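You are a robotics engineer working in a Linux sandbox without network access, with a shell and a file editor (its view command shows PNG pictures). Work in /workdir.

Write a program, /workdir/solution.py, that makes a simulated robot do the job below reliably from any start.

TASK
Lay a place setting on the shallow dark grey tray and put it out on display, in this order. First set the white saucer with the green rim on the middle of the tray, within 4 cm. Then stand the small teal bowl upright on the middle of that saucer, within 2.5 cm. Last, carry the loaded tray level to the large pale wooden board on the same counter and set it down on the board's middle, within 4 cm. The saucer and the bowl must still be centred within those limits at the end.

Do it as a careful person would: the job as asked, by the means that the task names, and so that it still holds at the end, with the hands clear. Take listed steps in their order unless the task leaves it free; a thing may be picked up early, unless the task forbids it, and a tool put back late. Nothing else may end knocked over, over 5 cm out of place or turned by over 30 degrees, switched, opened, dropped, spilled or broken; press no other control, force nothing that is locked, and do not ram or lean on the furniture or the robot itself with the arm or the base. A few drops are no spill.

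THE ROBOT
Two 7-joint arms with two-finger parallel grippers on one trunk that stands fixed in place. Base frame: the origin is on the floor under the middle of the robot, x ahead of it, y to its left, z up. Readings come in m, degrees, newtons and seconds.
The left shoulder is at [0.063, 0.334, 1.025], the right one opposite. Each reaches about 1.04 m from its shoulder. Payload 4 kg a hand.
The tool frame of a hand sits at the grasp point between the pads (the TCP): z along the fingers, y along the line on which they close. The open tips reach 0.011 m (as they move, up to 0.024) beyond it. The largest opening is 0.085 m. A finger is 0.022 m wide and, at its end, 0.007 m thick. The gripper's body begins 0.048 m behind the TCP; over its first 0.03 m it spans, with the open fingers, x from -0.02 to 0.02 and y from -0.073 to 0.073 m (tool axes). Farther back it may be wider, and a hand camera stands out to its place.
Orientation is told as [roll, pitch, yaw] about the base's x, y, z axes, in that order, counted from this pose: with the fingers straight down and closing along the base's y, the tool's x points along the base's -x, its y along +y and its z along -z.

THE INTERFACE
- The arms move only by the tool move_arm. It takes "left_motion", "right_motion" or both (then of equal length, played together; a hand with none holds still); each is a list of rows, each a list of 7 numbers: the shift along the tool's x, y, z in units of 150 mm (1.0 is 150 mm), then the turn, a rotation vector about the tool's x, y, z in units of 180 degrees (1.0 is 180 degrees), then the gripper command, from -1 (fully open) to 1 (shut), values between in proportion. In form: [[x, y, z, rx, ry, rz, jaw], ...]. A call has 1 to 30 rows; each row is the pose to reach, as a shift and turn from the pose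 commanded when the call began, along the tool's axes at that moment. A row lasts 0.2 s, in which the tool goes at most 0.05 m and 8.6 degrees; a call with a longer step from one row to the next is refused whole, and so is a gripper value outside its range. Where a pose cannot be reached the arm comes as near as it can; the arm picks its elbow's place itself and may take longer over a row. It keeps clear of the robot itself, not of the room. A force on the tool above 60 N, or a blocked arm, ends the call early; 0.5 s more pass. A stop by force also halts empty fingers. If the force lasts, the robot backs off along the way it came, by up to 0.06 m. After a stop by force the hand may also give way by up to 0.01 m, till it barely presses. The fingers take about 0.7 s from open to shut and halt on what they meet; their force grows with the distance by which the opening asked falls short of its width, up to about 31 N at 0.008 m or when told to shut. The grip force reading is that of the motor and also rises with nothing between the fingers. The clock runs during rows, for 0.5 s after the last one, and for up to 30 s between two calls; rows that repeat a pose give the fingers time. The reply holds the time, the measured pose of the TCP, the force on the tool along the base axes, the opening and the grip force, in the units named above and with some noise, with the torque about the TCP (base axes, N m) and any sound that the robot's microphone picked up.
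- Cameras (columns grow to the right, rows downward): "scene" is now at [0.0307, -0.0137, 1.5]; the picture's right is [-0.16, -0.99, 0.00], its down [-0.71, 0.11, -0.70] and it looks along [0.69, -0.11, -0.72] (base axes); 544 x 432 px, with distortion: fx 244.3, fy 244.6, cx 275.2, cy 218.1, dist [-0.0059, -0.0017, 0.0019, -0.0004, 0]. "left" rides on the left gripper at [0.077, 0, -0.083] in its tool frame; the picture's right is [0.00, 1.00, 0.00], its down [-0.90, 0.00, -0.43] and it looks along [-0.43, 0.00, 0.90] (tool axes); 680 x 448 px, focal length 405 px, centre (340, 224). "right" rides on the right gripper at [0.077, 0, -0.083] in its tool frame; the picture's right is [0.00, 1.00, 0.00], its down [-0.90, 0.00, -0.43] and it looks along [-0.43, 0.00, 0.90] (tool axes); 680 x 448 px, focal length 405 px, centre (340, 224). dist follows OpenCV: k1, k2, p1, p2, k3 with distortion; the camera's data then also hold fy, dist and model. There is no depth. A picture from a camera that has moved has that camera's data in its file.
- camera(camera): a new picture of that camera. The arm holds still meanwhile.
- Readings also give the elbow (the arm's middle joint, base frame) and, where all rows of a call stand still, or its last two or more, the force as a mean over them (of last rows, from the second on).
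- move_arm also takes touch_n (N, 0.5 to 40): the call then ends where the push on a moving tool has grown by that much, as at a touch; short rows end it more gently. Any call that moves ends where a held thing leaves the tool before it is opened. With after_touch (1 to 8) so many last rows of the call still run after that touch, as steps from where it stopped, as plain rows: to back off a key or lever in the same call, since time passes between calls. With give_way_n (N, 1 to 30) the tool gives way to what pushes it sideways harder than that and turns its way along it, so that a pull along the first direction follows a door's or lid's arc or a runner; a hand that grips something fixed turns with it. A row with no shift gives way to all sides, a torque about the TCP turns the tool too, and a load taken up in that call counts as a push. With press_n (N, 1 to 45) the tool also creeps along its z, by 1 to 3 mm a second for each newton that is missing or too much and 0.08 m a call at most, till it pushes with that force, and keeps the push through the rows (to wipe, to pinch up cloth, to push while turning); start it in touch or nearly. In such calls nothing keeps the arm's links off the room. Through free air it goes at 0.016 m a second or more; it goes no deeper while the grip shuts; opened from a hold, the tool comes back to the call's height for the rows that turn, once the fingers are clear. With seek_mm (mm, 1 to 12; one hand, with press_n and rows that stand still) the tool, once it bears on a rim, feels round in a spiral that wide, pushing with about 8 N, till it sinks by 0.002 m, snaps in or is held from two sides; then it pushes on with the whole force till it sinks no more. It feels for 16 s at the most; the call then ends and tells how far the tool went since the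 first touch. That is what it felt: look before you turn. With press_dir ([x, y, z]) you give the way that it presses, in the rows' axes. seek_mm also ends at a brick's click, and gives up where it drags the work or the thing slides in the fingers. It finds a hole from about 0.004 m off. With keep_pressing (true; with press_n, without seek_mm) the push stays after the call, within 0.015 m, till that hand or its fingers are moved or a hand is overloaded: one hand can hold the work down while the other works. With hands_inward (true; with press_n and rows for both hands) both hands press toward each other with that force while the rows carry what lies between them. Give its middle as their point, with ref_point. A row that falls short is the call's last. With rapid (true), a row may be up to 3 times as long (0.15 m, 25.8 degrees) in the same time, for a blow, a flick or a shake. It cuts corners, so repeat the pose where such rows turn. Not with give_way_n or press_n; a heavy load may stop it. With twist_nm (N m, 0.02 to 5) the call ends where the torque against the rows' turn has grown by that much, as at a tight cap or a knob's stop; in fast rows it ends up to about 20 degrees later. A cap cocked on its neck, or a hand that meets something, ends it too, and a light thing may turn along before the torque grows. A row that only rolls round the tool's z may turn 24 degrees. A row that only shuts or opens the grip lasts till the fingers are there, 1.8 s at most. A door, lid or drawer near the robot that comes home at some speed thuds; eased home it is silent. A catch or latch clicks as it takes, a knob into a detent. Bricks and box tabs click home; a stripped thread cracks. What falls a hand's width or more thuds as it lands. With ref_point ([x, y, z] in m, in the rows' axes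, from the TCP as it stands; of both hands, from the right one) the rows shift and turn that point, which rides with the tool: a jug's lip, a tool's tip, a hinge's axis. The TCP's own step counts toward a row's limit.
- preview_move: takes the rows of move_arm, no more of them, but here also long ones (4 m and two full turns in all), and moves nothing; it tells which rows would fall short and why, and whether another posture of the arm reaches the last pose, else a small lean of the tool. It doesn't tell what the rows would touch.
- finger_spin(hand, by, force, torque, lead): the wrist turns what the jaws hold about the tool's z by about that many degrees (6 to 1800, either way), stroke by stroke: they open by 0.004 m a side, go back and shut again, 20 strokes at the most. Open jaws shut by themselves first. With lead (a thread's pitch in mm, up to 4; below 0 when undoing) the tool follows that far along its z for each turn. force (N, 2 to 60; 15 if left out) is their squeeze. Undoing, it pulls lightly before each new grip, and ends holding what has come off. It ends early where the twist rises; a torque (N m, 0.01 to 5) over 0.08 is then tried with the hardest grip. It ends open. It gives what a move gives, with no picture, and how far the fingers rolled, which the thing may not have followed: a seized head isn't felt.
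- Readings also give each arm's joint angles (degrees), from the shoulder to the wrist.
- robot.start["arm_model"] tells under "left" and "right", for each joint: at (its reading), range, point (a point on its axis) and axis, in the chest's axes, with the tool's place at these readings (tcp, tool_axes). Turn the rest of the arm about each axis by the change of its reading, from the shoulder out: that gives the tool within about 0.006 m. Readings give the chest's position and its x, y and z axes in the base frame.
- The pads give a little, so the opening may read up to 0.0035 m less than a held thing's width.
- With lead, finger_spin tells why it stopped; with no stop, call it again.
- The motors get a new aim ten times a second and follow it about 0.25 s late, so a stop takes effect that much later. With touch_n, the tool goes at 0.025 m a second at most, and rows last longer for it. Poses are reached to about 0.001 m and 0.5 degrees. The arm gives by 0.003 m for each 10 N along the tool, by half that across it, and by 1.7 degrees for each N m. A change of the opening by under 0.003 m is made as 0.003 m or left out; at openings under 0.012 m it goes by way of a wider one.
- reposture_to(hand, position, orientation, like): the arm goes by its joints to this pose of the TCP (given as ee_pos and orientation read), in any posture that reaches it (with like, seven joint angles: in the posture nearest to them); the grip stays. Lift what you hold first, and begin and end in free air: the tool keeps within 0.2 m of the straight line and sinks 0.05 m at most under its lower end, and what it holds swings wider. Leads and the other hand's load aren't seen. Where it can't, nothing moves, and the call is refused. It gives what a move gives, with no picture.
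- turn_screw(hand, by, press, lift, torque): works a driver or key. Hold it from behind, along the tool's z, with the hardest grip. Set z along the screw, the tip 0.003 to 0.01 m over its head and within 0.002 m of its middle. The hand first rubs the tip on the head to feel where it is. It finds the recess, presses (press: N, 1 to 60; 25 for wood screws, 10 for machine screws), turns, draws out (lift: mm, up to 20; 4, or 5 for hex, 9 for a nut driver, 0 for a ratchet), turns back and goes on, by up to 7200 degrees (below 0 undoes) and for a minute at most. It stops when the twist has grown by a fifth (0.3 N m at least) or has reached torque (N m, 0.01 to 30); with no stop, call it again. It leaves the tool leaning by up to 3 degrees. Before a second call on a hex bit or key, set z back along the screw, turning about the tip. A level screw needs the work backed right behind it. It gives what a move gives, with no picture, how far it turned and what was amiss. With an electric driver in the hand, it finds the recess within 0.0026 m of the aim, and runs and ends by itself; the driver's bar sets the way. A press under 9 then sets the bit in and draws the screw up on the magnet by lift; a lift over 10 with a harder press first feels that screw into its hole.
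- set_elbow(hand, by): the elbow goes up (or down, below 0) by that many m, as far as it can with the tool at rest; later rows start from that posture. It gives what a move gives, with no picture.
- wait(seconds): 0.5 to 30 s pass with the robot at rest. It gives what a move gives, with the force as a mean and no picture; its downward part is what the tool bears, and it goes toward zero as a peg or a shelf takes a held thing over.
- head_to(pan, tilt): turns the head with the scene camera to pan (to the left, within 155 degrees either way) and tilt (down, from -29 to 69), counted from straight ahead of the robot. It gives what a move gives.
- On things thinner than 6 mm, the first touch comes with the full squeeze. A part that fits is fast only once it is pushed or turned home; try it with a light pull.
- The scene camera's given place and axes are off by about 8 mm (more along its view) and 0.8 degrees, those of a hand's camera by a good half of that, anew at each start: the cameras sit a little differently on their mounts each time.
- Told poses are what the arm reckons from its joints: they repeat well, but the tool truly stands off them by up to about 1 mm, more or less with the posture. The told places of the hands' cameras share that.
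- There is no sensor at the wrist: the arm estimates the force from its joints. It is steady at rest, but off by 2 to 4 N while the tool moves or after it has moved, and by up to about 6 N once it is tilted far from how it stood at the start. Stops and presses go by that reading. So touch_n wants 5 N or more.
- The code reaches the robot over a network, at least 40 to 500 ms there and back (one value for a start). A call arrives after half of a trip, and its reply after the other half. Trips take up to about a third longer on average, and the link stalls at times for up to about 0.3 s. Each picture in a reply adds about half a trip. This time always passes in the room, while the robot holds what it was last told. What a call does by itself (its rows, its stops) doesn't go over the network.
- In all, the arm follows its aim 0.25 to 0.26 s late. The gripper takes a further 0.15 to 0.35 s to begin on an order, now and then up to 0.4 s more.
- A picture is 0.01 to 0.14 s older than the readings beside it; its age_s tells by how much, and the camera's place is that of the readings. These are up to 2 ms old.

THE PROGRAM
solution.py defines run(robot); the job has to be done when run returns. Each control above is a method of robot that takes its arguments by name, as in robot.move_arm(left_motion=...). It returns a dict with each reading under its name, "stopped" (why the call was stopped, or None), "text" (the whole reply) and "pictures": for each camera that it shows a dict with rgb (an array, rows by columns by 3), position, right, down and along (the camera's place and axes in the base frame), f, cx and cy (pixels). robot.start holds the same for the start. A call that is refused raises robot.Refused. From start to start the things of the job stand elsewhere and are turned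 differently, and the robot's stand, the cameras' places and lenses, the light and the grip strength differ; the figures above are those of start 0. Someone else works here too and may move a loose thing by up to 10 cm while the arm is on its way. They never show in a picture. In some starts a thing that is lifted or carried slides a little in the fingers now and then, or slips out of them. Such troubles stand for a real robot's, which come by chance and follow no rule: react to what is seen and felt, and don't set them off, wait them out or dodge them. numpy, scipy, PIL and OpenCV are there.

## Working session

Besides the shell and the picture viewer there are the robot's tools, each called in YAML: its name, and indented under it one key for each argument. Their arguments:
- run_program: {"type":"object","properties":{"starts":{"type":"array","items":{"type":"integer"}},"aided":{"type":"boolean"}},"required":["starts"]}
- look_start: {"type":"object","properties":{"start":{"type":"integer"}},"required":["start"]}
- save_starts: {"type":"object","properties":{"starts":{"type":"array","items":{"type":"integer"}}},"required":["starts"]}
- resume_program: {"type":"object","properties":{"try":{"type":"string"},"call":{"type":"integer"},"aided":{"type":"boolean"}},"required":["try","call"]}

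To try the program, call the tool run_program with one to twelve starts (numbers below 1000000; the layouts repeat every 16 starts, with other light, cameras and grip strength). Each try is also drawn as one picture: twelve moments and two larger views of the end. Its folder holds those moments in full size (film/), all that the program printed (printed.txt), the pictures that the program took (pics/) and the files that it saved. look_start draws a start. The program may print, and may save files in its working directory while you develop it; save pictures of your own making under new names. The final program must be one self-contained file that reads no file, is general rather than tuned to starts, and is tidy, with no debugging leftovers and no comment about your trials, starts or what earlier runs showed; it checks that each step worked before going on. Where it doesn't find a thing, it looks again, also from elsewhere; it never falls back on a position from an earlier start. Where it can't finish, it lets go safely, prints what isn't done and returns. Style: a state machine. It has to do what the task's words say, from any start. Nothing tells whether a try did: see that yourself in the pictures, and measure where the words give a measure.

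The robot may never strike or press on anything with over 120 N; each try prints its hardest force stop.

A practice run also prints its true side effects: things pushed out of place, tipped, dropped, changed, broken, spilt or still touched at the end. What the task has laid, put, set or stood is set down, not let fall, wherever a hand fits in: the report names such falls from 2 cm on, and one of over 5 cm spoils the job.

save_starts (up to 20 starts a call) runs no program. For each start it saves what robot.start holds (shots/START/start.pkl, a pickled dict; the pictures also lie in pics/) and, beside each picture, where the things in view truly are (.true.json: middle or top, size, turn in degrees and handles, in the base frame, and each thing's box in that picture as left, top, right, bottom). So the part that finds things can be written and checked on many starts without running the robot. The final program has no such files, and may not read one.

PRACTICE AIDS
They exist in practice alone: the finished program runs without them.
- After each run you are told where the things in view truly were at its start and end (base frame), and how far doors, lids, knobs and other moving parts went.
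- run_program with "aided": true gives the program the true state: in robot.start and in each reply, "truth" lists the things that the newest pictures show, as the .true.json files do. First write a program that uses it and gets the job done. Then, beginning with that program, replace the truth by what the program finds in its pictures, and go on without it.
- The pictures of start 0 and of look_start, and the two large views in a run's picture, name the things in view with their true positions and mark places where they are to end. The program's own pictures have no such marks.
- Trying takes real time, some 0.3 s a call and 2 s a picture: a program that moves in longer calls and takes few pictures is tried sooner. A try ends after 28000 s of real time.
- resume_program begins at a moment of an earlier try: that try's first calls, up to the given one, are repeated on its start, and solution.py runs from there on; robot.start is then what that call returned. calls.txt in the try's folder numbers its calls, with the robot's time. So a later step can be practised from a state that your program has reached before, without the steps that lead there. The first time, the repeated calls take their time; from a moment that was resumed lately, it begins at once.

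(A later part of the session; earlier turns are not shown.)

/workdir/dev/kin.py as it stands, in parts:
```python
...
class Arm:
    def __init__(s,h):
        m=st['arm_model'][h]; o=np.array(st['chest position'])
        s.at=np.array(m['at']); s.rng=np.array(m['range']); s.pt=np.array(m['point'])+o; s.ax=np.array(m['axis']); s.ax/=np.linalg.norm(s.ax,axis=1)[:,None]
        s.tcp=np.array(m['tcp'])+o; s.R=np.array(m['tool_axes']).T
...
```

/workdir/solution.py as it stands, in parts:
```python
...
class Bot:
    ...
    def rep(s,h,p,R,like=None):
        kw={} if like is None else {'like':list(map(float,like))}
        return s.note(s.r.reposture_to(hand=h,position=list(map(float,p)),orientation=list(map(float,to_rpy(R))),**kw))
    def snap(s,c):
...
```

```bash
cd /workdir/dev && cat > p1_base.py <<'EOF'
"""Lay a saucer and a bowl on a tray, then carry the tray to a wooden board.

A state machine: LOOK finds the things with both arms drawn aside and chooses the first step
that is not done. Every step plans its grip, checks it with the hand cameras, acts, and goes
back to LOOK, so that one check covers misplaced, moved and slipped things alike.

Poses are 4 x 4 matrices in the base frame. A thing's pose is the middle of its foot, z up.
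"""
from dataclasses import dataclass
from itertools import combinations, product

import cv2
import numpy as np
from scipy.optimize import least_squares
from scipy.spatial.transform import Rotation

# The kitchen (m). Depths count from the counter's front edge, which is measured.
COUNTER_Z = 0.914
COUNTER_DEPTH = 0.61
CABINET_DEPTH, CABINET_Z = 0.32, 1.335

# The things (m).
SAUCER_RADIUS, SAUCER_HEIGHT = 0.0765, 0.0205
BOWL_RADIUS, BOWL_HEIGHT = 0.0585, 0.051
CUP_RADIUS, CUP_HEIGHT = 0.036, 0.075
TRAY_HALF, TRAY_HEIGHT = np.array([0.115, 0.165]), 0.020
BOARD_HALF, BOARD_HEIGHT = np.array([0.18, 0.21]), 0.030
TRAY_FLOOR, SAUCER_WELL = 0.004, 0.008

# The robot (m).
HANDS = ("left", "right")
SIDE = {"left": 1, "right": -1}
SHOULDER = np.array([0.063, 0.334, 1.025])
UPPER_ARM, FOREARM, WRIST_TO_TCP = 0.421, 0.314, 0.3095
FULL_OPENING, FINGER_REACH, FINGER_HALF_WIDTH = 0.085, 0.0248, 0.011
FINGERS_DOWN = np.diag([-1.0, 1.0, -1.0])
UP = np.array([0.0, 0.0, 1.0])


class Setback(Exception):
    """A step went wrong; looking again and retrying may still get it done."""


# ---------------------------------------------------------------------------------- geometry

def unit(v):
    return np.asarray(v, float) / np.linalg.norm(v)


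def heading(degrees):
    return np.array([np.cos(np.radians(degrees)), np.sin(np.radians(degrees)), 0.0])


def turn(axis, degrees):
    return Rotation.from_rotvec(unit(axis) * np.radians(degrees)).as_matrix()


def pose(position, axes=np.eye(3)):
    result = np.eye(4)
    result[:3, :3], result[:3, 3] = axes, position
    return result


def level_pose(x, y, z, yaw=0.0):
    return pose([x, y, z], turn(UP, yaw))


def tool_pose(position, roll, pitch, yaw):
    """The pose of a tool whose orientation is told as the robot tells it."""
    turned = Rotation.from_euler("xyz", [roll, pitch, yaw], degrees=True)
    return pose(position, turned.as_matrix() @ FINGERS_DOWN)


def moved(start, shift):
    return pose(start[:3, 3] + shift, start[:3, :3])


def raised(start, height):
    return moved(start, UP * height)


def backed(tool, distance):
    return moved(tool, -distance * tool[:3, 2])


def placed(frame, points):
    return points @ frame[:3, :3].T + frame[:3, 3]


def local(frame, points):
    return (points - frame[:3, 3]) @ frame[:3, :3]


def rotvec(a, b):
    return Rotation.from_matrix(a[:3, :3].T @ b[:3, :3]).as_rotvec()


def angle_between(a, b):
    return np.degrees(np.linalg.norm(rotvec(a, b)))


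def distance(a, b):
    return np.linalg.norm(a[:3, 3] - b[:3, 3])


def offset(a, b):
    """The level distance between two poses."""
    return np.linalg.norm(a[:2, 3] - b[:2, 3])


def yaw_of(frame):
    return np.degrees(np.arctan2(frame[1, 0], frame[0, 0]))


def tilt_of(frame):
    return np.degrees(np.arccos(np.clip(frame[2, 2], -1, 1)))


def blend(a, b, share):
    axes = a[:3, :3] @ Rotation.from_rotvec(rotvec(a, b) * share).as_matrix()
    return pose(a[:3, 3] + (b[:3, 3] - a[:3, 3]) * share, axes)


def steps_needed(a, b, step, swing):
    return max(1, int(np.ceil(max(distance(a, b) / step, angle_between(a, b) / swing))))


def densified(keys, step=0.04, swing=15.0):
    poses = [keys[0]]
    for a, b in zip(keys, keys[1:]):
        count = steps_needed(a, b, step, swing)
        poses += [blend(a, b, (k + 1) / count) for k in range(count)]
    return poses


def eased(count):
    """Shares of a way in equal times, starting and ending softly (peak speed 1.5 x the mean)."""
    t = np.arange(1, count + 1) / count
    return t * t * (3 - 2 * t)


EOF
cat > p2_arms.py <<'EOF'
# -------------------------------------------------------------------------------------- arms

class Arms:
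    """Moves the hands through base-frame poses and keeps the newest readings."""

    MAX_ROWS = 30

    def __init__(self, robot):
        self.robot = robot
        self.readings = robot.start
        self.aim = {hand: self.measured(hand) for hand in HANDS}
        self.opening = {hand: FULL_OPENING for hand in HANDS}

    def measured(self, hand):
        return tool_pose(self.readings[f"{hand}_ee_pos"], *self.readings[f"{hand}_orientation"])

    def gap(self, hand):
        return self.readings[f"{hand}_finger_gap"]

    def holds(self, hand):
        """Whether the shut fingers have a rim between them."""
        return self.opening[hand] == 0 and 0.0012 < self.gap(hand) < 0.02

    def rows(self, hand, poses):
        aim, jaw = self.aim[hand], 1 - 2 * self.opening[hand] / FULL_OPENING
        return [[*(local(aim, p[:3, 3]) / 0.15).tolist(), *(rotvec(aim, p) / np.pi).tolist(), jaw]
                for p in poses]

    def can_follow(self, routes):
        """Whether the hands reach all of their key poses (equally many a hand) in order."""
        motions = {f"{hand}_motion": self.rows(hand, keys) for hand, keys in routes.items()}
        try:
            return "fall short" not in self.robot.preview_move(**motions)["text"]
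        except self.robot.Refused:
            return False

    def play(self, paths, **options):
        """Runs a pose per row for each hand; returns why that was stopped, or None."""
        length = len(next(iter(paths.values())))
        for first in range(0, length, self.MAX_ROWS):
            part = {hand: path[first:first + self.MAX_ROWS] for hand, path in paths.items()}
            motions = {f"{hand}_motion": self.rows(hand, poses) for hand, poses in part.items()}
            self.readings = self.robot.move_arm(**motions, **options)
            stopped = self.readings["stopped"]
            for hand, poses in part.items():
                actual = self.measured(hand)
                if distance(actual, poses[-1]) > 0.015 or angle_between(actual, poses[-1]) > 5:
                    stopped = stopped or f"the {hand} hand fell short"
            for hand, poses in part.items():
                self.aim[hand] = self.measured(hand) if stopped else poses[-1]
            if stopped:
                return stopped
        return None

    def glide(self, routes, step=0.04, swing=7.0, **options):
        """Goes straight from key pose to key pose, by at most step (m) and swing (deg) a row."""
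        paths = {hand: [self.aim[hand]] for hand in routes}
        for keys in zip(*routes.values()):
            ends = {hand: (paths[hand][-1], key) for hand, key in zip(routes, keys)}
            count = max(steps_needed(a, b, step, swing) for a, b in ends.values())
            for hand, (a, b) in ends.items():
                paths[hand] += [blend(a, b, (k + 1) / count) for k in range(count)]
        return self.play({hand: path[1:] + path[-1:] for hand, path in paths.items()}, **options)

    def go(self, routes, **options):
        """Like glide, for moves that have to arrive."""
        stopped = self.glide(routes, **options)
        if stopped:
            raise Setback(stopped)

    def set_fingers(self, hands, opening):
        for hand in hands:
            self.opening[hand] = opening
        self.play({hand: [self.aim[hand]] * 3 for hand in hands})


EOF
cat > p3_plan.py <<'EOF'
# ---------------------------------------------------------------------------------- planning

def hand_spheres(opening):
    """Spheres (x, y, z, radius) in the tool frame that cover hand, camera and wrist."""
    half = opening / 2
    tip = FINGER_REACH - 0.014 * (opening / FULL_OPENING) ** 3
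    finger = [(0.0075, half + 0.0035, tip - 0.0035, 0.0035), (0.006, half + 0.005, tip - 0.02, 0.005),
              (0.005, half + 0.009, tip - 0.037, 0.009), (0.007, half + 0.026, tip - 0.05, 0.007),
              (0.007, 0.041 + 0.6 * half, -0.045 - 0.4 * half, 0.008),
              (0.007, 0.055 + 0.2 * half, -0.063 - 0.55 * half, 0.008)]
    spheres = [(sx * x, sy * y, z, r) for x, y, z, r in finger for sx in (1, -1) for sy in (1, -1)]
    spheres += [(0, 0, -0.055, 0.02), (0, 0, -0.085, 0.037), (0, 0, -0.115, 0.04)]
    spheres += [(0, 0, z, 0.048) for z in (-0.15, -0.19, -0.23, -0.27)]
    spheres += [(0, 0, -WRIST_TO_TCP, 0.062), (0.082, 0, -0.097, 0.028),
                (0.056, 0.03, -0.15, 0.024), (0.056, -0.03, -0.15, 0.024)]
    return np.array(spheres)


def elbow_of(hand, wrist):
    """Where the elbow is when it stands highest."""
    shoulder = SHOULDER * [1, SIDE[hand], 1]
    span = min(np.linalg.norm(wrist - shoulder), UPPER_ARM + FOREARM)
    along = unit(wrist - shoulder)
    ahead = (UPPER_ARM ** 2 - FOREARM ** 2 + span ** 2) / (2 * span)
    aside = np.sqrt(max(UPPER_ARM ** 2 - ahead ** 2, 0))
    return shoulder + ahead * along + aside * unit(UP - along * along[2])


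def strain(hand, tool):
    """A cost that grows as a tool pose nears the limits of the arm; infinite beyond them."""
    wrist = backed(tool, WRIST_TO_TCP)[:3, 3]
    stretch = wrist - SHOULDER * [1, SIDE[hand], 1]
    span = np.linalg.norm(stretch)
    if not 0.28 < span < 0.725 or np.hypot(*wrist[:2]) < 0.16:
        return np.inf
    forearm, across = unit(wrist - elbow_of(hand, wrist)), unit(np.cross(UP, stretch))
    wrist_turn = np.column_stack([np.cross(across, forearm), across, forearm]).T @ tool[:3, :3]
    bend = np.degrees(np.arccos(np.clip(wrist_turn[2, 2], -1, 1)))
    twist = np.degrees(np.arctan2(wrist_turn[0, 1] - wrist_turn[1, 0],
                                  -wrist_turn[0, 0] - wrist_turn[1, 1]))
    excess = [(span - 0.62) / 0.07, (0.42 - span) / 0.08, (bend - 80) / 25, (abs(twist) - 60) / 60,
              (0.26 - wrist[0]) / 0.15]
    return float(np.sum(np.maximum(excess, 0) ** 2))


def box(frame, half, height):
    """The distance function of a box that stands on a pose."""
    def gap(points):
        beyond = np.abs(local(frame, points) - UP * height / 2) - [*half, height / 2]
        return np.linalg.norm(np.maximum(beyond, 0), axis=-1) + np.minimum(beyond.max(-1), 0)
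    return gap


def drum(frame, radius, height):
    """The distance function of a cylinder that stands on a pose."""
    def gap(points):
        p = local(frame, points)
        beyond = np.stack([np.hypot(p[..., 0], p[..., 1]) - radius,
                           np.abs(p[..., 2] - height / 2) - height / 2], -1)
        return np.linalg.norm(np.maximum(beyond, 0), axis=-1) + np.minimum(beyond.max(-1), 0)
    return gap


def pan(frame):
    """The distance function of the tray: a box less its hollow."""
    outside = box(frame, TRAY_HALF, TRAY_HEIGHT)
    hollow = box(frame @ pose(UP * TRAY_FLOOR), TRAY_HALF - 0.009, 1.0)
    return lambda points: np.maximum(outside(points), -hollow(points))


SOLIDS = {
    "saucer": lambda frame: drum(frame, SAUCER_RADIUS, SAUCER_HEIGHT),
    "bowl": lambda frame: drum(frame, BOWL_RADIUS + 0.002, BOWL_HEIGHT),
    "cup": lambda frame: drum(frame, CUP_RADIUS, CUP_HEIGHT),
    "tray": pan,
    "board": lambda frame: box(frame, BOARD_HALF, BOARD_HEIGHT),
}


class Room:
    """The furniture and the things as last seen."""

    def __init__(self):
        self.front = None
        self.things = {}

    def __getitem__(self, name):
        return self.things[name]

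    def obstacles(self, without=()):
        """Pairs of a distance function and the clearance that is wanted from it."""
        def block(near, far, right, left, low, high):
            middle = [self.front + (near + far) / 2, (right + left) / 2, low]
            return box(pose(middle), [(far - near) / 2, (left - right) / 2], high - low)

        counter = block(0, 1, -2, 2, 0, COUNTER_Z)
        cabinets = block(CABINET_DEPTH, 1, -2, 2, CABINET_Z, 3)
        wall = block(COUNTER_DEPTH, 1, -2, 2, 0, 3)
        cooker_corner = block(0.15, 1, 0.58, 2, 0, COUNTER_Z + 0.22)
        phone_corner = block(0.41, 1, -2, -0.55, 0, COUNTER_Z + 0.18)
        fixed = [(counter, 0.008)] + [(b, 0.04) for b in (cabinets, wall, cooker_corner, phone_corner)]
        return fixed + [(SOLIDS[name](frame), 0.04 if name == "cup" else 0.015)
                        for name, frame in self.things.items() if name not in without]


def crowding(spheres, poses, obstacles):
    """A cost for spheres that come close to obstacles at these poses; infinite at a collision."""
    centres = np.stack([placed(p, spheres[:, :3]) for p in poses])
    cost = 0.0
    for gap, wanted in obstacles:
        least = (gap(centres) - spheres[:, 3]).min()
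        if least < -0.002:
            return np.inf
        cost += 6 * max(0.0, 1 - least / wanted) ** 2
    return cost


def hand_cost(hand, poses, opening, obstacles):
    cost = max(strain(hand, p) for p in poses)
    return cost + crowding(hand_spheres(opening), poses, obstacles) if cost < np.inf else cost


def rim_grip(azimuth, radius, height, dip, depth, side, lean=0.0):
    """The tool pose, in a thing's frame, that pinches its wall.

    The rim lies at this radius and height, and azimuth points from there to the middle. The wall
    falls inward by dip; the pads reach depth down it, leaning within its plane. side tells which
    way round the hand is.
    """
    inward = heading(azimuth)
    down = inward * np.cos(np.radians(dip)) - UP * np.sin(np.radians(dip))
    normal = np.cross(down, np.cross(UP, inward))
    axes = turn(normal, lean) @ np.column_stack([np.cross(side * normal, down), side * normal, down])
    pad = FINGER_REACH - depth / 2
    corner = depth / 2 * np.cos(np.radians(lean)) + FINGER_HALF_WIDTH * abs(np.sin(np.radians(lean)))
    return pose(UP * height - inward * radius + down * (depth - corner) - axes[:, 2] * pad, axes)


def laying_grip(azimuth, side, height):
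    """The steep tool pose at a saucer's rim that clears the surface on which it lies."""
    axes = rim_grip(azimuth, 0, 0, 50, 0, side)[:3, :3]
    return pose(UP * height - heading(azimuth) * 0.075, axes)


@dataclass
class Transfer:
    """How one hand moves a dish: tool poses in the dish's frame where it is and where it goes."""
    hand: str
    take: np.ndarray
    put: np.ndarray
    cost: float


@dataclass
class Haul:
    """How both hands move the tray: tool poses in its frame, and its yaw on the board."""
    grips: dict
    yaw: float
    cost: float


STANDOFF = 0.05
DISH_OPENING, TRAY_OPENING = 0.034, 0.028
AZIMUTHS = range(0, 360, 15)


def parked(hand):
    return tool_pose([0.34, 0.56 * SIDE[hand], 1.22], 0, 35, 180 + 20 * SIDE[hand])


def approach_keys(tool):
    """The poses by which a hand comes to a grip: above, before and at it."""
    before = backed(tool, STANDOFF)
    return [raised(before, max(0.03, COUNTER_Z + 0.17 - before[2, 3])), before, tool]


def transfers(room, name, goal, styles):
    """Ways to move a dish to a goal, best first.

    styles pairs two functions of the azimuth: the grip for taking and the one for putting down.
    """
    at_start = room.obstacles(without=[name])
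    at_goal = room.obstacles(without=[name] + (["saucer"] if name == "bowl" else []))
    found = []
    for hand, (take, put) in product(HANDS, styles):
        takes = {a: hand_cost(hand, approach_keys(room[name] @ take(a)), DISH_OPENING, at_start)
                 for a in AZIMUTHS}
        puts = {a: hand_cost(hand, approach_keys(goal @ put(a)), 0.018, at_goal) for a in AZIMUTHS}
        for a, b in product(AZIMUTHS, AZIMUTHS):
            swing = abs((a - b + 180) % 360 - 180)
            cost = takes[a] + puts[b] + (swing / 70) ** 2
            if cost < np.inf and swing <= 120:
                found.append(Transfer(hand, take(a), put(b), cost))
    return sorted(found, key=lambda plan: plan.cost)


def saucer_transfers(room, goal):
    def style(side):
        def take(azimuth):
            if room["saucer"][2, 3] > COUNTER_Z + CUP_HEIGHT - 0.02:
                return rim_grip(azimuth, SAUCER_RADIUS, 0.020, 23, 0.022, side)
            return laying_grip(azimuth, side, 0.0335)
        return take, lambda azimuth: laying_grip(azimuth, side, 0.034)
    return transfers(room, "saucer", goal, [style(1), style(-1)])


def bowl_transfers(room, goal):
    def style(side, lean):
        def grip(azimuth):
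            return rim_grip(azimuth, BOWL_RADIUS - 0.0015, BOWL_HEIGHT, 72, 0.027, side, side * lean)
        return grip, grip
    return transfers(room, "bowl", goal, [style(s, lean) for s in (1, -1) for lean in (0, 20, 40)])


def dish_route(room, name, hand, start, end, held):
    """Tool poses from a lifted dish to a hover: as low as the things in between allow.

    held is the dish's pose in the tool frame.
    """
    radius, height = {"saucer": (SAUCER_RADIUS, SAUCER_HEIGHT), "bowl": (BOWL_RADIUS, BOWL_HEIGHT)}[name]
    rings = [heading(a) * r + UP * z for a in range(0, 360, 30) for r, z in
             ((radius, height), (0.8 * radius, 0.4 * height), (0.55 * radius, 0), (0.2 * radius, 0))]
    spheres = np.vstack([hand_spheres(0.004), np.column_stack([placed(held, np.array(rings)),
                                                               np.zeros(len(rings))])])
    obstacles = room.obstacles(without=[name])
    way = end[:3, 3] - start[:3, 3]
    across = np.cross(UP, way) / max(np.hypot(*way[:2]), 0.01)
    routes = []
    for aside, level, early in product((0, 0.06, -0.06, 0.12, -0.12), (0, 0.03, 0.06, 0.09), (0, 1)):
        first, second = (moved(blend(start, end, s), across * aside) for s in (0.35, 0.7))
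        first[2, 3] = max(start[2, 3], end[2, 3]) + level
        second[2, 3] = end[2, 3] + level
        keys = [raised(start, level * early), first, second, raised(end, level * early), end]
        poses = densified([start] + keys, step=0.02)
        cost = crowding(spheres, poses[2:-2] or poses, obstacles) + max(strain(hand, k) for k in keys)
        routes.append((cost + 4 * abs(aside) + 25 * level + 0.1 * early, keys))
    cost, keys = min(routes, key=lambda route: route[0])
    return keys if cost < np.inf else None


CARRY_Z = COUNTER_Z + BOARD_HEIGHT + 0.016


def tray_keys(room, yaw):
    """The tray's poses on its way: where it is, lifted, over the board and on it."""
    tray, (x, y) = room["tray"], room["board"][:2, 3]
    return [tray, level_pose(*tray[:2, 3], CARRY_Z, yaw_of(tray)), level_pose(x, y, CARRY_Z, yaw),
            level_pose(x, y, COUNTER_Z + BOARD_HEIGHT, yaw)]


def hauls(room):
    """Ways to carry the tray by two opposite walls, best first."""
    tray = room["tray"]
    around = room.obstacles(without=["tray", "saucer", "bowl"])
    load = [(SOLIDS[name](room[name]), 0.012) for name in ("saucer", "bowl")]
    edge = np.array([[*(TRAY_HALF * np.clip(heading(a)[:2] * 1.5, -1, 1)), TRAY_HEIGHT, 0]
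                     for a in range(0, 360, 10)])
    found = []
    for swing in range(-75, 76, 15):
        yaw = yaw_of(tray) + swing
        keys = tray_keys(room, yaw)
        way = densified(keys, step=0.1, swing=20)
        askew = abs((yaw - yaw_of(room["board"]) + 45) % 90 - 45)
        common = crowding(edge, densified(keys)[1:], around[1:]) + (swing / 45) ** 2 + (askew / 45) ** 2
        for wall, slide in product(range(0, 360, 90), (0, 0.035, -0.035)):
            grips, cost = {}, common + 12 * abs(slide)
            for hand, azimuth in zip(HANDS, (wall, wall + 180)):
                if cost < np.inf:
                    part, grips[hand] = min((tray_grip_cost(hand, grip, way, around, load), grip)
                                            for grip in []) if False else best_tray_grip(
                        hand, azimuth, slide, way, around, load)
                    cost += part
            if cost < np.inf and all((p @ grips["left"])[1, 3] > (p @ grips["right"])[1, 3] for p in keys):
                found.append(Haul(grips, yaw, cost))
    return sorted(found, key=lambda plan: plan.cost)


def best_tray_grip(hand, azimuth, slide, way, around, load):
    """The cost and the pose of the best lean for one hand at one wall, over the tray's whole way."""
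    radius = TRAY_HALF[azimuth // 90 % 2] - 0.0015
    options = []
    for side, lean in product((1, -1), (10, 25, 40, 55)):
        grip = rim_grip(azimuth, radius, TRAY_HEIGHT, 90, 0.0145, side, side * lean)
        grip = moved(grip, slide * heading(azimuth + 90))
        coming = approach_keys(way[0] @ grip)
        poses = coming + [p @ grip for p in way[1:]] + approach_keys(way[-1] @ grip)[:2]
        cost = hand_cost(hand, poses, TRAY_OPENING, around) + (lean / 70) ** 2
        if cost < np.inf:
            cost += crowding(hand_spheres(TRAY_OPENING), densified(coming[1:], step=0.015), load)
        options.append((cost, grip))
    return min(options, key=lambda option: option[0])


EOF
python3 - <<'EOF'
import re
s=open('/workdir/dev/p3_plan.py').read()
a=s.index("                    part, grips[hand] = min((tray_grip_cost"); b=s.index("                    cost += part")
s=s[:a]+"                    part, grips[hand] = best_tray_grip(hand, azimuth, slide, way, around, load)\n"+s[b:]
open('/workdir/dev/p3_plan.py','w').write(s)
EOF
cat > plantest.py <<'EOF'
import json,time,sys
exec(open('p1_base.py').read()+open('p3_plan.py').read())
np.set_printoptions(precision=2,suppress=True)
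NM={'saucer':'saucer','cookie sheet':'tray','dip bowl':'bowl','spare shelf board':'board','scoop cup':'cup'}
def room_of(s):
    r=Room()
    for c in ['scene','left','right']:
        for t in json.load(open(f'../shots/{s}/pics/000_{c}.true.json'))['things']:
            if t['name'] in NM:
                n=NM[t['name']]; r.things[n]=level_pose(*t['centre'][:2],t['foot_top_z'][0],t['yaw'] if n in('tray','board') else 0)
    r.front=r['saucer'][0,3]-0.12
    return r
if __name__=='__main__':
  for s in range(16):
    r=room_of(s); t0=time.process_time()
    g=pose(r['tray'][:3,3]+UP*TRAY_FLOOR); P=saucer_transfers(r,g); p=P[0]
    a=r['saucer']@p.take; e=raised(g@p.put,0.06); k=dish_route(r,'saucer',p.hand,raised(a,0.02),e,np.linalg.inv(p.take))
    print(s,'S',p.hand,round(p.cost,1),p.take[:3,2],p.take[:3,0],p.put[:3,2],None if k is None else np.array([x[2,3] for x in k]))
    r.things['saucer']=g; g=raised(g,SAUCER_WELL); P=bowl_transfers(r,g); p=P[0]
    a=r['bowl']@p.take; e=raised(g@p.put,0.03); k=dish_route(r,'bowl',p.hand,raised(a,0.04),e,np.linalg.inv(p.take))
    print('  B',p.hand,round(p.cost,1),p.take[:3,2],p.take[:3,0],p.put[:3,2],None if k is None else np.array([x[2,3] for x in k]))
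    r.things['bowl']=g; t1=time.process_time(); P=hauls(r); p=P[0]
    print('  T',len(P),round(p.cost,1),'swing',round(p.yaw-yaw_of(r['tray'])),[(p.grips[h][:2,3],(r['tray']@p.grips[h])[:3,2]) for h in HANDS],round(t1-t0,1),round(time.process_time()-t1,1))
EOF
python3 plantest.py | sed 's/array//g'
```

```text
0 S right 2.5 [ 0.24  0.89 -0.39] [ 0.97 -0.26  0.  ] [ 0.32  0.56 -0.77] [1.06 1.06 1.04 1.04 1.01]
  B left 0.2 [ 0.53 -0.44 -0.73] [ 0.21 -0.76  0.61] [ 0.53 -0.44 -0.73] [1.   1.01 1.01 1.01 1.01]
  T 8 7.3 swing -15 [(([-0.11, -0.01]), ([ 0.81, -0.11, -0.57])), (([ 0.11, -0.01]), ([ 0.64, -0.09, -0.77]))] 0.7 0.6
1 S right 2.5 [ 0.    0.92 -0.39] [ 1. -0.  0.] [ 0.    0.64 -0.77] [1.06 1.06 1.04 1.04 1.01]
  B left 0.0 [ 0.45 -0.04 -0.89] [ 0.59 -0.74  0.33] [ 0.45 -0.04 -0.89] [1.01 1.01 1.01 1.01 1.01]
  T 30 4.8 swing 0 [(([-0.02, -0.16]), ([ 0.64, -0.04, -0.77])), (([0.04, 0.16]), ([ 0.42, -0.03, -0.91]))] 0.6 1.1
2 S right 2.5 [ 0.    0.92 -0.39] [ 1. -0.  0.] [ 0.17  0.62 -0.77] [1.06 1.06 1.04 1.04 1.01]
  B left 0.0 [ 0.26 -0.37 -0.89] [ 0.94 -0.14  0.33] [ 0.26 -0.37 -0.89] [1.01 1.01 1.01 1.01 1.01]
  T 12 5.9 swing -15 [(([-0.11, -0.01]), ([ 0.64,  0.03, -0.77])), (([ 0.11, -0.01]), ([ 0.42,  0.02, -0.91]))] 0.7 0.9
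3 S right 2.5 [ 0.    0.92 -0.39] [ 1. -0.  0.] [ 0.17  0.62 -0.77] [1.06 1.06 1.04 1.04 1.01]
  B left 0.0 [ 0.45 -0.04 -0.89] [ 0.59 -0.74  0.33] [ 0.45 -0.04 -0.89] [1.01 1.01 1.01 1.01 1.01]
  T 28 6.0 swing -15 [(([-0.11, -0.01]), ([ 0.77,  0.28, -0.57])), (([ 0.11, -0.01]), ([ 0.6 ,  0.22, -0.77]))] 0.6 1.0
4 S right 2.5 [ 0.    0.92 -0.39] [ 1. -0.  0.] [ 0.17  0.62 -0.77] [1.06 1.06 1.04 1.04 1.01]
  B left 0.0 [ 0.45 -0.04 -0.89] [ 0.59 -0.74  0.33] [ 0.45 -0.04 -0.89] [1.01 1.01 1.01 1.01 1.01]
  T 11 6.7 swing -30 [(([0.11, 0.05]), ([ 0.64, -0.08, -0.77])), (([-0.11, -0.03]), ([ 0.17, -0.02, -0.98]))] 0.6 0.8
5 S right 2.8 [ 0.24  0.89 -0.39] [ 0.97 -0.26  0.  ] [ 0.45  0.45 -0.77] [1.06 1.06 1.04 1.04 1.01]
  B left 0.0 [ 0.44 -0.08 -0.89] [0.76 0.56 0.33] [ 0.44 -0.08 -0.89] [1.01 1.01 1.01 1.01 1.01]
  T 23 5.4 swing -15 [(([-0.05,  0.16]), ([ 0.63,  0.12, -0.77])), (([ 0.02, -0.16]), ([ 0.63,  0.12, -0.77]))] 0.6 1.1
6 S right 2.5 [ 0.    0.92 -0.39] [ 1. -0.  0.] [ 0.    0.64 -0.77] [1.06 1.06 1.04 1.04 1.01]
  B left 0.0 [ 0.45 -0.04 -0.89] [ 0.59 -0.74  0.33] [ 0.45 -0.04 -0.89] [1.01 1.01 1.01 1.01 1.01]
  T 27 5.9 swing -15 [(([0.11, 0.04]), ([ 0.42, -0.  , -0.91])), (([-0.11, -0.03]), ([ 0.17, -0.  , -0.98]))] 0.7 1.2
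7 S right 2.5 [ 0.    0.92 -0.39] [ 1. -0.  0.] [ 0.    0.64 -0.77] [1.06 1.06 1.04 1.04 1.01]
  B left 0.0 [ 0.26 -0.37 -0.89] [ 0.94 -0.14  0.33] [ 0.26 -0.37 -0.89] [1.01 1.01 1.01 1.01 1.01]
  T 29 5.9 swing -15 [(([-0.11, -0.01]), ([ 0.62,  0.16, -0.77])), (([ 0.11, -0.01]), ([ 0.41,  0.1 , -0.91]))] 0.7 1.2
8 S right 2.5 [ 0.    0.92 -0.39] [ 1. -0.  0.] [ 0.    0.64 -0.77] [1.06 1.06 1.04 1.04 1.01]
  B left 0.0 [ 0.45 -0.04 -0.89] [ 0.59 -0.74  0.33] [ 0.45 -0.04 -0.89] [1.01 1.01 1.01 1.01 1.01]
  T 23 6.5 swing -15 [(([0.11, 0.01]), ([ 0.64,  0.09, -0.77])), (([-0.11,  0.01]), ([ 0.42,  0.06, -0.91]))] 0.7 1.1
9 S right 2.5 [ 0.24  0.89 -0.39] [ 0.97 -0.26  0.  ] [ 0.17  0.62 -0.77] [1.06 1.06 1.04 1.04 1.01]
  B left 0.0 [ 0.34 -0.29 -0.89] [0.94 0.11 0.33] [ 0.34 -0.29 -0.89] [1.01 1.01 1.01 1.01 1.01]
  T 14 6.7 swing 0 [(([-0.11, -0.01]), ([ 0.79, -0.2 , -0.57])), (([ 0.11, -0.01]), ([ 0.62, -0.16, -0.77]))] 0.6 0.8
10 S right 2.5 [ 0.    0.92 -0.39] [ 1. -0.  0.] [ 0.    0.64 -0.77] [1.06 1.06 1.04 1.04 1.01]
  B left 0.0 [ 0.45 -0.04 -0.89] [ 0.59 -0.74  0.33] [ 0.45 -0.04 -0.89] [1.01 1.01 1.01 1.01 1.01]
  T 12 8.4 swing -45 [(([0.11, 0.05]), ([ 0.81,  0.09, -0.57])), (([-0.11, -0.03]), ([ 0.17,  0.02, -0.98]))] 0.7 0.6
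11 S right 2.7 [ 0.    0.92 -0.39] [ 1. -0.  0.] [ 0.32  0.56 -0.77] [1.06 1.06 1.04 1.04 1.01]
  B left 0.0 [ 0.34 -0.29 -0.89] [0.94 0.11 0.33] [ 0.34 -0.29 -0.89] [1.01 1.01 1.01 1.01 1.01]
  T 17 4.7 swing -15 [(([ 0.01, -0.16]), ([ 0.64,  0.01, -0.77])), (([0.01, 0.16]), ([ 0.42,  0.01, -0.91]))] 0.6 0.8
12 S right 2.5 [ 0.24  0.89 -0.39] [ 0.97 -0.26  0.  ] [ 0.17  0.62 -0.77] [1.06 1.06 1.04 1.04 1.01]
  B left 0.0 [ 0.45 -0.04 -0.89] [ 0.59 -0.74  0.33] [ 0.45 -0.04 -0.89] [1.01 1.01 1.01 1.01 1.01]
  T 17 6.1 swing -15 [(([0.11, 0.05]), ([ 0.82,  0.07, -0.57])), (([-0.11, -0.03]), ([ 0.17,  0.02, -0.98]))] 0.8 0.9
13 S right 2.5 [ 0.    0.92 -0.39] [ 1. -0.  0.] [ 0.    0.64 -0.77] [1.06 1.06 1.04 1.04 1.01]
  B left 0.0 [ 0.34 -0.29 -0.89] [0.94 0.11 0.33] [ 0.34 -0.29 -0.89] [1.01 1.01 1.01 1.01 1.01]
  T 20 6.7 swing -30 [(([-0.11, -0.05]), ([ 0.63,  0.11, -0.77])), (([0.11, 0.03]), ([ 0.17,  0.03, -0.98]))] 0.8 1.1
14 S right 2.5 [ 0.    0.92 -0.39] [ 1. -0.  0.] [ 0.    0.64 -0.77] [1.06 1.06 1.04 1.04 1.01]
  B left 0.0 [ 0.45 -0.04 -0.89] [ 0.59 -0.74  0.33] [ 0.45 -0.04 -0.89] [1.01 1.01 1.01 1.01 1.01]
  T 19 7.0 swing 15 [(([0.02, 0.16]), ([ 0.58, -0.27, -0.77])), (([-0.04, -0.16]), ([ 0.38, -0.18, -0.91]))] 0.7 0.9
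15 S right 2.9 [ 0.24  0.89 -0.39] [ 0.97 -0.26  0.  ] [ 0.45  0.45 -0.77] [1.06 1.06 1.04 1.04 1.01]
  B left 0.0 [ 0.45 -0.04 -0.89] [ 0.59 -0.74  0.33] [ 0.45 -0.04 -0.89] [1.01 1.01 1.01 1.01 1.01]
  T 23 4.6 swing 15 [(([ 0.01, -0.16]), ([ 0.64, -0.  , -0.77])), (([0.01, 0.16]), ([ 0.64, -0.  , -0.77]))] 0.5 1.1
```

```bash
cd /workdir/dev && python3 - <<'EOF'
s=open('p3_plan.py').read()
a=s.index("@dataclass\nclass Transfer"); b=s.index("CARRY_Z =")
new='''@dataclass
class Transfer:
    """How one hand moves a dish, by tool poses in the dish's frame."""
    hand: str
    take: np.ndarray
    puts: list
    cost: float


@dataclass
class Haul:
    """How both hands move the tray: tool poses in its frame, and its yaw on the board."""
    grips: dict
    yaw: float
    cost: float


STANDOFF = 0.05
TAKE_OPENING = {"saucer": 0.030, "bowl": 0.038, "tray": 0.028}
SCOOP_OPENING = 0.018
LEAVE_OPENING = {"saucer": SCOOP_OPENING, "bowl": 0.022, "tray": 0.022}
HOVER = {"saucer": 0.075, "bowl": 0.03}
AZIMUTHS = range(0, 360, 15)


def parked(hand):
    return tool_pose([0.34, 0.56 * SIDE[hand], 1.22], 0, 35, 180 + 20 * SIDE[hand])


def approach_keys(tool):
    """The poses by which a hand comes to a grip: above, before and at it."""
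    before = backed(tool, STANDOFF)
    return [raised(before, max(0.03, COUNTER_Z + 0.17 - before[2, 3])), before, tool]


def free_routes(room, hand, start, end, opening):
    """Collision-free key poses for an empty hand from start to end, best first."""
    obstacles, routes = room.obstacles(), []
    for back, lift in product((0, 0.08, 0.16), (0, 0.06, 0.12)):
        keys = [moved(blend(start, end, share), [-back, 0, lift]) for share in (0.25, 0.75)] + [end]
        poses = densified([start] + keys)[1:]
        cost = crowding(hand_spheres(opening), poses, obstacles) + 12 * (back + lift)
        routes.append((cost + min(5, max(strain(hand, key) for key in keys[:2])), keys))
    return [keys for cost, keys in sorted(routes, key=lambda route: route[0]) if cost < np.inf]


def is_perched(saucer):
    return saucer[2, 3] > COUNTER_Z + CUP_HEIGHT - 0.02


def take_opening(room, name):
    lying = name == "saucer" and not is_perched(room[name])
    return SCOOP_OPENING if lying else TAKE_OPENING[name]


def dish_goal(room, name):
    frame, height = (room["tray"], TRAY_FLOOR) if name == "saucer" else (room["saucer"], SAUCER_WELL)
    return pose(placed(frame, UP * height))


def dish_styles(room, name):
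    """Pairs of grip lists, one grip per azimuth: for taking the dish and for putting it down."""
    for side in (1, -1):
        if name == "saucer":
            lying = [laying_grip(a, side) for a in AZIMUTHS]
            perched = [rim_grip(a, SAUCER_RADIUS, 0.020, 23, 0.022, side) for a in AZIMUTHS]
            yield perched if is_perched(room[name]) else lying, lying
        else:
            for lean in (0, 20, 40):
                grips = [rim_grip(a, BOWL_RADIUS - 0.0015, BOWL_HEIGHT, 72, 0.027, side, side * lean)
                         for a in AZIMUTHS]
                yield grips, grips


def put_costs(room, name, hand, puts):
    obstacles, goal = room.obstacles(without=[name, "saucer"]), dish_goal(room, name)
    return np.array([hand_cost(hand, approach_keys(goal @ put), LEAVE_OPENING[name], obstacles)
                     for put in puts])


def swing_costs(tool, grips):
    cosines = (np.einsum("ij,kij->k", tool[:3, :3], np.array(grips)[:, :3, :3]) - 1) / 2
    swings = np.degrees(np.arccos(np.clip(cosines, -1, 1)))
    return np.where(swings < 125, (swings / 70) ** 2, np.inf)


def put_choices(room, name, hand, tool, puts):
    """Tool poses that put the dish down on its goal, best first, for a hand that is at tool."""
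    costs = put_costs(room, name, hand, puts) + swing_costs(tool, puts)
    return [dish_goal(room, name) @ puts[k] for k in np.argsort(costs) if costs[k] < np.inf]


def transfers(room, name):
    """Ways to move a dish to its goal, best first."""
    obstacles, opening, found = room.obstacles(without=[name]), take_opening(room, name), []
    for hand, (takes, puts) in product(HANDS, dish_styles(room, name)):
        at_goal = put_costs(room, name, hand, puts)
        for take in takes:
            tool = room[name] @ take
            cost = (at_goal + swing_costs(tool, puts)).min()
            if cost < np.inf:
                cost += hand_cost(hand, approach_keys(tool), opening, obstacles)
            if cost < np.inf:
                found.append(Transfer(hand, take, puts, cost))
    return sorted(found, key=lambda plan: plan.cost)


def dish_route(room, name, hand, start, end, held):
    """Key poses from a lifted dish to its hover, as low as the things in between allow, or None.

    held is the dish's pose in the tool frame.
    """
    radius, height = (SAUCER_RADIUS, SAUCER_HEIGHT) if name == "saucer" else (BOWL_RADIUS, BOWL_HEIGHT)
    profile = ((radius, height), (0.8 * radius, 0.4 * height), (0.6 * radius, 0), (0.3 * radius, 0))
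    shell = np.array([heading(a) * r + UP * z for a in range(0, 360, 20) for r, z in profile])
    shell = np.column_stack([placed(held, shell), np.zeros(len(shell))])
    obstacles = room.obstacles(without=[name])
    for_dish = [(gap, min(wanted, 0.02)) for gap, wanted in obstacles]
    way = end[:3, 3] - start[:3, 3]
    across = np.cross(UP, way) / max(np.hypot(*way[:2]), 0.01)
    routes = []
    for aside, lift in product((0, 0.06, -0.06, 0.12, -0.12), (0, 0.025, 0.05, 0.08)):
        first = pose(start[:3, 3] + 0.45 * way + across * aside, blend(start, end, 0.15)[:3, :3])
        second = pose(start[:3, 3] + 0.8 * way + across * aside / 2, blend(start, end, 0.8)[:3, :3])
        first[2, 3], second[2, 3] = max(start[2, 3], end[2, 3]) + lift, end[2, 3] + lift
        keys = [raised(start, lift), first, second, end]
        poses = densified([start] + keys, step=0.02)[1:]
        cost = hand_cost(hand, poses, 0.004, obstacles) + crowding(shell, poses, for_dish)
        routes.append((cost + 4 * abs(aside) + 25 * lift, keys))
    cost, keys = min(routes, key=lambda route: route[0])
    return keys if cost < np.inf else None


'''
s=s[:a]+new+s[b:]
s=s.replace('''def laying_grip(azimuth, side, height):''','def laying_grip(azimuth, side):').replace("pose(UP * height - heading(azimuth) * 0.075, axes)","pose(UP * 0.0335 - heading(azimuth) * 0.075, axes)")
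s=s.replace("TRAY_OPENING",'TAKE_OPENING["tray"]')
open('p3_plan.py','w').write(s)
EOF
cat > p5_job.py <<'EOF'
# ----------------------------------------------------------------------------- state machine

class Job:
    """The states of the job. Each state's method returns the name of the next state."""

    MAX_ROUNDS = 14
    NEEDED = ("board", "tray", "saucer", "bowl")
    # What is laid on what, the limit of the task, and the offset above which it is redone (m).
    STEPS = (("saucer", "tray", 0.04, 0.025), ("bowl", "saucer", 0.025, 0.016),
             ("tray", "board", 0.04, 0.025))

    def __init__(self, robot):
        self.arms, self.room = Arms(robot), Room()
        self.eyes = Eyes(robot, self.arms, self.room)
        self.rounds = 0
        self.undone = [name for name, *_ in self.STEPS]
        self.name = self.plan = self.held = self.put = None

    def run(self):
        state = "set_up"
        while state != "end":
            print(f"{self.arms.readings['t']:6.1f} s  {state}")
            try:
                state = getattr(self, state)()
            except (Setback, self.arms.robot.Refused) as trouble:
                print(f"  setback: {trouble}")
                state = "end" if state in ("let_go", "give_up") else "let_go"
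        for name, base, *_ in self.STEPS:
            if name in self.undone:
                print(f"NOT DONE: the {name} is not confirmed on the middle of the {base}")
        if not self.undone:
            print("done")

    # Looking and choosing.

    def set_up(self):
        pictures = [self.eyes.adopt(hand, self.arms.robot.start["pictures"][hand]) for hand in HANDS]
        for x, z, pitch, yaw in ((0.44, 1.14, 0, 0), (0.50, 1.15, 20, 90), (0.47, 1.14, 25, 180),
                                 (0.57, 1.14, 45, 180)):
            views = {}
            for hand in HANDS:
                tool = tool_pose([x, 0.17 + 0.18 * SIDE[hand], z], 0, 0, yaw * SIDE[hand])
                views[hand] = [pose(tool[:3, 3], turn([0, 1, 0], -pitch) @ tool[:3, :3])]
            self.arms.glide(views)
            pictures += [self.eyes.snap(hand) for hand in HANDS]
        self.arms.glide({hand: [parked(hand)] for hand in HANDS})
        self.eyes.turn_head(-5, 45)
        self.eyes.calibrate(pictures + [self.eyes.snap("scene")])
        return "look"

    def look(self):
        self.rounds += 1
        self.undone = [name for name, *_ in self.STEPS]
        self.park()
        self.survey()
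        to_do, self.undone = [], []
        for name, base, limit, wanted in self.STEPS:
            miss = self.miss(name, base)
            print(f"  {name} on the {base}: " + (f"{miss * 1000:.0f} mm off" if miss < np.inf else "no"))
            self.undone += [name] * (miss > limit)
            to_do += [name] * (miss > (wanted if self.rounds <= self.MAX_ROUNDS // 2 else limit))
        if "saucer" in to_do and "saucer" not in self.undone and "bowl" not in self.undone:
            to_do.remove("saucer")
        if not to_do or self.rounds > self.MAX_ROUNDS:
            return "end"
        self.name = to_do[0]
        return "take_tray" if self.name == "tray" else "take_dish"

    def miss(self, name, base):
        """How far a thing is from the middle of its base; infinite if it doesn't rest flat on it."""
        height = {"tray": TRAY_FLOOR, "saucer": SAUCER_WELL, "board": BOARD_HEIGHT}[base]
        x, y, z = local(self.room[base], self.room[name][:3, 3])
        flat = self.room[name][:3, 2] @ self.room[base][:3, 2] > np.cos(np.radians(10))
        return np.hypot(x, y) if abs(z - height) < 0.012 and flat and np.hypot(x, y) < 0.15 else np.inf

    def survey(self):
        self.room.things.clear()
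        missing = self.eyes.survey([self.eyes.snap("scene")])
        if missing:
            raise Setback(f"not found: {', '.join(missing)}")

    def confirm(self, name, cameras):
        """Looks at a thing again and returns how far it is from where it was thought to be."""
        before = self.room[name]
        now = self.eyes.find(name, [self.eyes.snap(camera) for camera in cameras], near=before)
        if now is None:
            raise Setback(f"the {name} is not where it was")
        self.room.things[name] = now
        return distance(before, now) + 0.002 * angle_between(before, now)

    # Moving empty hands.

    def travel(self, targets):
        routes = {}
        for hand, target in targets.items():
            choices = free_routes(self.room, hand, self.arms.aim[hand], target, self.arms.opening[hand])
            routes[hand] = next((r for r in choices if self.arms.can_follow({hand: r})), None)
            if routes[hand] is None:
                raise Setback(f"no free way for the {hand} hand")
        self.arms.go(routes)

    def park(self):
        away = {hand: parked(hand) for hand in HANDS if distance(self.arms.aim[hand], parked(hand)) > 0.02}
        if away:
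            self.travel(away)

    def close_in(self, name, grips, opening):
        """Brings open fingers around a thing's rim, looking on the way; False if it has moved."""
        def key(index):
            return {hand: [approach_keys(self.room[name] @ grip)[index]] for hand, grip in grips.items()}

        self.arms.opening.update({hand: opening for hand in grips})
        self.travel({hand: keys[0] for hand, keys in key(0).items()})
        if self.confirm(name, grips) > 0.02:
            return False
        self.arms.go(key(1), step=0.02, touch_n=12)
        if self.confirm(name, grips) > 0.012:
            self.arms.go({hand: [raised(self.arms.aim[hand], 0.06)] for hand in grips})
            return False
        before, at = key(1), key(2)
        stopped = self.arms.glide({hand: before[hand] + at[hand] for hand in grips}, step=0.005, touch_n=7)
        if stopped and any(distance(self.arms.aim[hand], at[hand][0]) > 0.005 for hand in grips):
            raise Setback(f"the fingers met something on the way to the {name}")
        return True

    def pinch(self, hands):
        self.arms.set_fingers(hands, 0)
        self.check_hold(hands)

    def check_hold(self, hands):
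        if not all(self.arms.holds(hand) for hand in hands):
            raise Setback(f"the {self.name} is not in the fingers")

    def back_off(self, hands):
        keys = {hand: approach_keys(self.arms.aim[hand]) for hand in hands}
        self.arms.glide({hand: [keys[hand][1]] for hand in hands}, step=0.012)
        self.arms.glide({hand: [keys[hand][0]] for hand in hands}, step=0.025)

    # The saucer and the bowl.

    def take_dish(self):
        name, room = self.name, self.room
        for plan in transfers(room, name)[:12]:
            take = room[name] @ plan.take
            put = put_choices(room, name, plan.hand, take, plan.puts)[0]
            if self.arms.can_follow({plan.hand: [*approach_keys(take), raised(put, HOVER[name]), put]}):
                break
        else:
            raise Setback(f"no grip for the {name}")
        self.plan, hand = plan, plan.hand
        if not self.close_in(name, {hand: plan.take}, take_opening(room, name)):
            print(f"  the {name} has been moved")
            return "look"
        self.pinch([hand])
        self.held, lift = np.linalg.inv(plan.take), 0.04
        if name == "saucer":
            self.held = np.linalg.inv(rim_grip(0, SAUCER_RADIUS, 0.020, 23, 0.022, np.sign(plan.take[2, 1])))
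            lift = 0.022 if is_perched(room[name]) else HOVER[name]
        del room.things[name]
        self.arms.go({hand: [raised(self.arms.aim[hand], lift)]}, step=0.008)
        self.check_hold([hand])
        return "carry_dish"

    def carry_dish(self):
        name, hand = self.name, self.plan.hand
        base = "tray" if name == "saucer" else "saucer"
        for _ in range(4):
            start = self.arms.aim[hand]
            for put in put_choices(self.room, name, hand, start, self.plan.puts)[:6]:
                keys = dish_route(self.room, name, hand, start, raised(put, HOVER[name]), self.held)
                if keys and self.arms.can_follow({hand: keys + [put]}):
                    break
            else:
                raise Setback(f"no way to the {base}")
            self.arms.go({hand: keys}, step=0.02, swing=4)
            self.check_hold([hand])
            goal = dish_goal(self.room, name)
            if self.confirm(base, ["scene", hand]) < 0.015:
                self.put = moved(put, dish_goal(self.room, name)[:3, 3] - goal[:3, 3])
                return "lay_saucer" if name == "saucer" else "stand_bowl"
            print(f"  the {base} has been moved")
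        raise Setback(f"the {base} doesn't stay put")

    def lay_saucer(self):
        """Touches down with the far edge, then lets the near rim ride down on the lower finger."""
        hand = self.plan.hand
        self.arms.go({hand: [raised(self.put, HOVER["saucer"])]}, step=0.01)
        self.arms.glide({hand: [raised(self.put, 0.028)]}, step=0.005, touch_n=9)
        self.arms.set_fingers([hand], LEAVE_OPENING["saucer"])
        self.arms.glide({hand: [self.put]}, step=0.004, touch_n=6)
        self.back_off([hand])
        return "look"

    def stand_bowl(self):
        hand = self.plan.hand
        self.arms.go({hand: [raised(self.put, HOVER["bowl"])]}, step=0.01)
        self.arms.glide({hand: [raised(self.put, -0.004)]}, step=0.003, touch_n=5)
        self.arms.set_fingers([hand], LEAVE_OPENING["bowl"])
        self.back_off([hand])
        return "look"

    # The tray.

    def take_tray(self):
        for plan in hauls(self.room)[:12]:
            way = densified(tray_keys(self.room, plan.yaw), step=0.15)
            routes = {hand: approach_keys(way[0] @ grip) + [p @ grip for p in way[1:]]
                      for hand, grip in plan.grips.items()}
            if self.arms.can_follow(routes):
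                break
        else:
            raise Setback("no grip for the tray")
        self.plan = plan
        if not self.close_in("tray", plan.grips, TAKE_OPENING["tray"]):
            print("  the tray has been moved")
            return "look"
        self.pinch(HANDS)
        self.held = {hand: np.linalg.inv(self.room["tray"]) @ self.arms.aim[hand] for hand in HANDS}
        self.move_tray(tray_keys(self.room, plan.yaw)[1], step=0.008)
        return "carry_tray"

    def move_tray(self, end, step):
        start = self.room["tray"]
        way = [blend(start, end, s) for s in eased(int(1.5 * steps_needed(start, end, step, 4)) + 1)]
        stopped = self.arms.play({hand: [p @ grip for p in way + [end]] for hand, grip in self.held.items()})
        self.room.things["tray"] = end
        if stopped:
            raise Setback(stopped)
        self.check_hold(HANDS)

    def carry_tray(self):
        for _ in range(4):
            over, down = tray_keys(self.room, self.plan.yaw)[2:]
            if not self.arms.can_follow({h: [over @ grip, down @ grip] for h, grip in self.held.items()}):
                raise Setback("the board is out of reach with this grip")
            self.move_tray(over, step=0.028)
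            if self.confirm("board", ["scene", *HANDS]) < 0.012:
                return "lower_tray"
            print("  the board has been moved")
        raise Setback("the board doesn't stay put")

    def lower_tray(self):
        down = raised(tray_keys(self.room, self.plan.yaw)[3], -0.002)
        self.arms.glide({hand: [down @ grip] for hand, grip in self.held.items()}, step=0.003, touch_n=7)
        self.arms.set_fingers(HANDS, LEAVE_OPENING["tray"])
        self.back_off(HANDS)
        self.room.things = {name: self.room[name] for name in ("board", "cup") if name in self.room.things}
        return "look"

    # Trouble.

    def let_go(self):
        """Sets down whatever is held, opens, and brings the hands up clear of the things."""
        holding = [hand for hand in HANDS if self.arms.holds(hand)]
        if holding:
            self.arms.glide({hand: [raised(self.arms.aim[hand], -0.15)] for hand in holding},
                            step=0.004, touch_n=6)
        low = [hand for hand in HANDS if self.arms.aim[hand][2, 3] < COUNTER_Z + 0.16]
        shut = [hand for hand in HANDS if self.arms.opening[hand] == 0]
        if shut:
            self.arms.set_fingers(shut, 0.022)
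        if low:
            self.back_off(low)
        return "look" if self.rounds <= self.MAX_ROUNDS else "end"


def run(robot):
    Job(robot).run()
EOF
cat > p4_stub.py <<'EOF'
import pickle
NM={'saucer':'saucer','cookie sheet':'tray','dip bowl':'bowl','spare shelf board':'board','scoop cup':'cup'}
class Eyes:
    def __init__(s,robot,arms,room): s.robot=robot; s.arms=arms; s.room=room
    def adopt(s,c,p): return p
    def snap(s,c): return s.robot.camera(camera=c)['pictures'][c]
    def turn_head(s,pan,tilt): s.arms.readings=s.robot.head_to(pan=pan,tilt=tilt)
    def calibrate(s,pics): s.room.front=s.robot.first['saucer']['centre'][0]-0.12
    def find(s,name,pics,near=None):
        t=s.robot.known[name]; z=t['centre'][2]-t['size'][2]/2
        return level_pose(*t['centre'][:2],z,t['yaw'] if name in('tray','board') else 0)
    def survey(s,pics):
        for n in NM.values(): s.room.things[n]=s.find(n,pics)
        return []
EOF
cat > spy.py <<'EOF'


import pickle, time
_NM={'saucer':'saucer','cookie sheet':'tray','dip bowl':'bowl','spare shelf board':'board','scoop cup':'cup'}
class Spy:
    def __init__(s,r):
        s.r=r; s.start=r.start; s.Refused=r.Refused; s.known={}; s.log=[]; s.last=r.start; s.n=0; s.tag='start'; s.shown={}
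        s.see(r.start); s.first=dict(s.known)
        for c,p in r.start['pictures'].items(): s.keep(c,p)
    def keep(s,c,p):
        q=dict(p); q['rgb']=cv2.imencode('.png',p['rgb'],[cv2.IMWRITE_PNG_COMPRESSION,1])[1]
        s.log.append(dict(cam=c,pic=q,truth=dict(s.known),n=s.n,tag=s.tag,readings={k:v for k,v in s.last.items() if k not in('pictures','truth','text','arm_model')}))
    def see(s,rep):
        for t in rep.get('truth',[]):
            if t['name'] in _NM: s.known[_NM[t['name']]]=t
    def changes(s):
        out=''
        for n,t in s.known.items():
            o=s.shown.get(n)
            if o is None or np.abs(np.array(o['centre'])-t['centre']).max()>0.0015 or abs(o['tilt']-t['tilt'])>1 or abs(o['yaw']-t['yaw'])>2:
                out+=f" {n}{t['centre']}y{t['yaw']:.0f}t{t['tilt']}"; s.shown[n]=t
        return out
    def __getattr__(s,name):
        f=getattr(s.r,name)
        def g(**kw):
            rep=f(**kw); s.n+=1; s.see(rep)
            if 't' in rep: s.last=rep
            if name=='camera': s.keep(kw['camera'],rep['pictures'][kw['camera']])
            if name=='preview_move' and 'short' in rep['text']: print('     #',s.n,'preview',rep['text'][:200])
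            if name in('move_arm','reposture_to'):
                hs=[h for h in HANDS if h+'_motion' in kw or kw.get('hand')==h]
                print('     #',s.n,' | '.join(f"{h[0]} {rep[h+'_ee_pos']} Fz{rep[h+'_ft_force'][2]} g{rep[h+'_finger_gap']} q{[round(x) for x in rep[h+'_joint angles']]}" for h in hs),(rep['stopped'] or '')[:90],rep.get('sound') or '',s.changes())
            else:
                c=s.changes()
                if c: print('     #',s.n,name,c)
            return rep
        return g
def run(robot):
    spy=Spy(robot); job=Job(spy)
    for st in ('set_up','look','take_dish','carry_dish','take_tray','carry_tray'):
        def wrap(st=st,f=getattr(job,st)):
            spy.tag=st+':'+str(job.name); return f()
        setattr(job,st,wrap)
    try: job.run()
    finally:
        pickle.dump(spy.log,open('log.pkl','wb')); print('cpu',round(time.process_time(),1))
EOF
cat p1_base.py p2_arms.py p3_plan.py p4_stub.py p5_job.py spy.py > ../solution.py; python3 -c "import sys; sys.path.insert(0,'..'); import solution"
```

```text
(no output)
```

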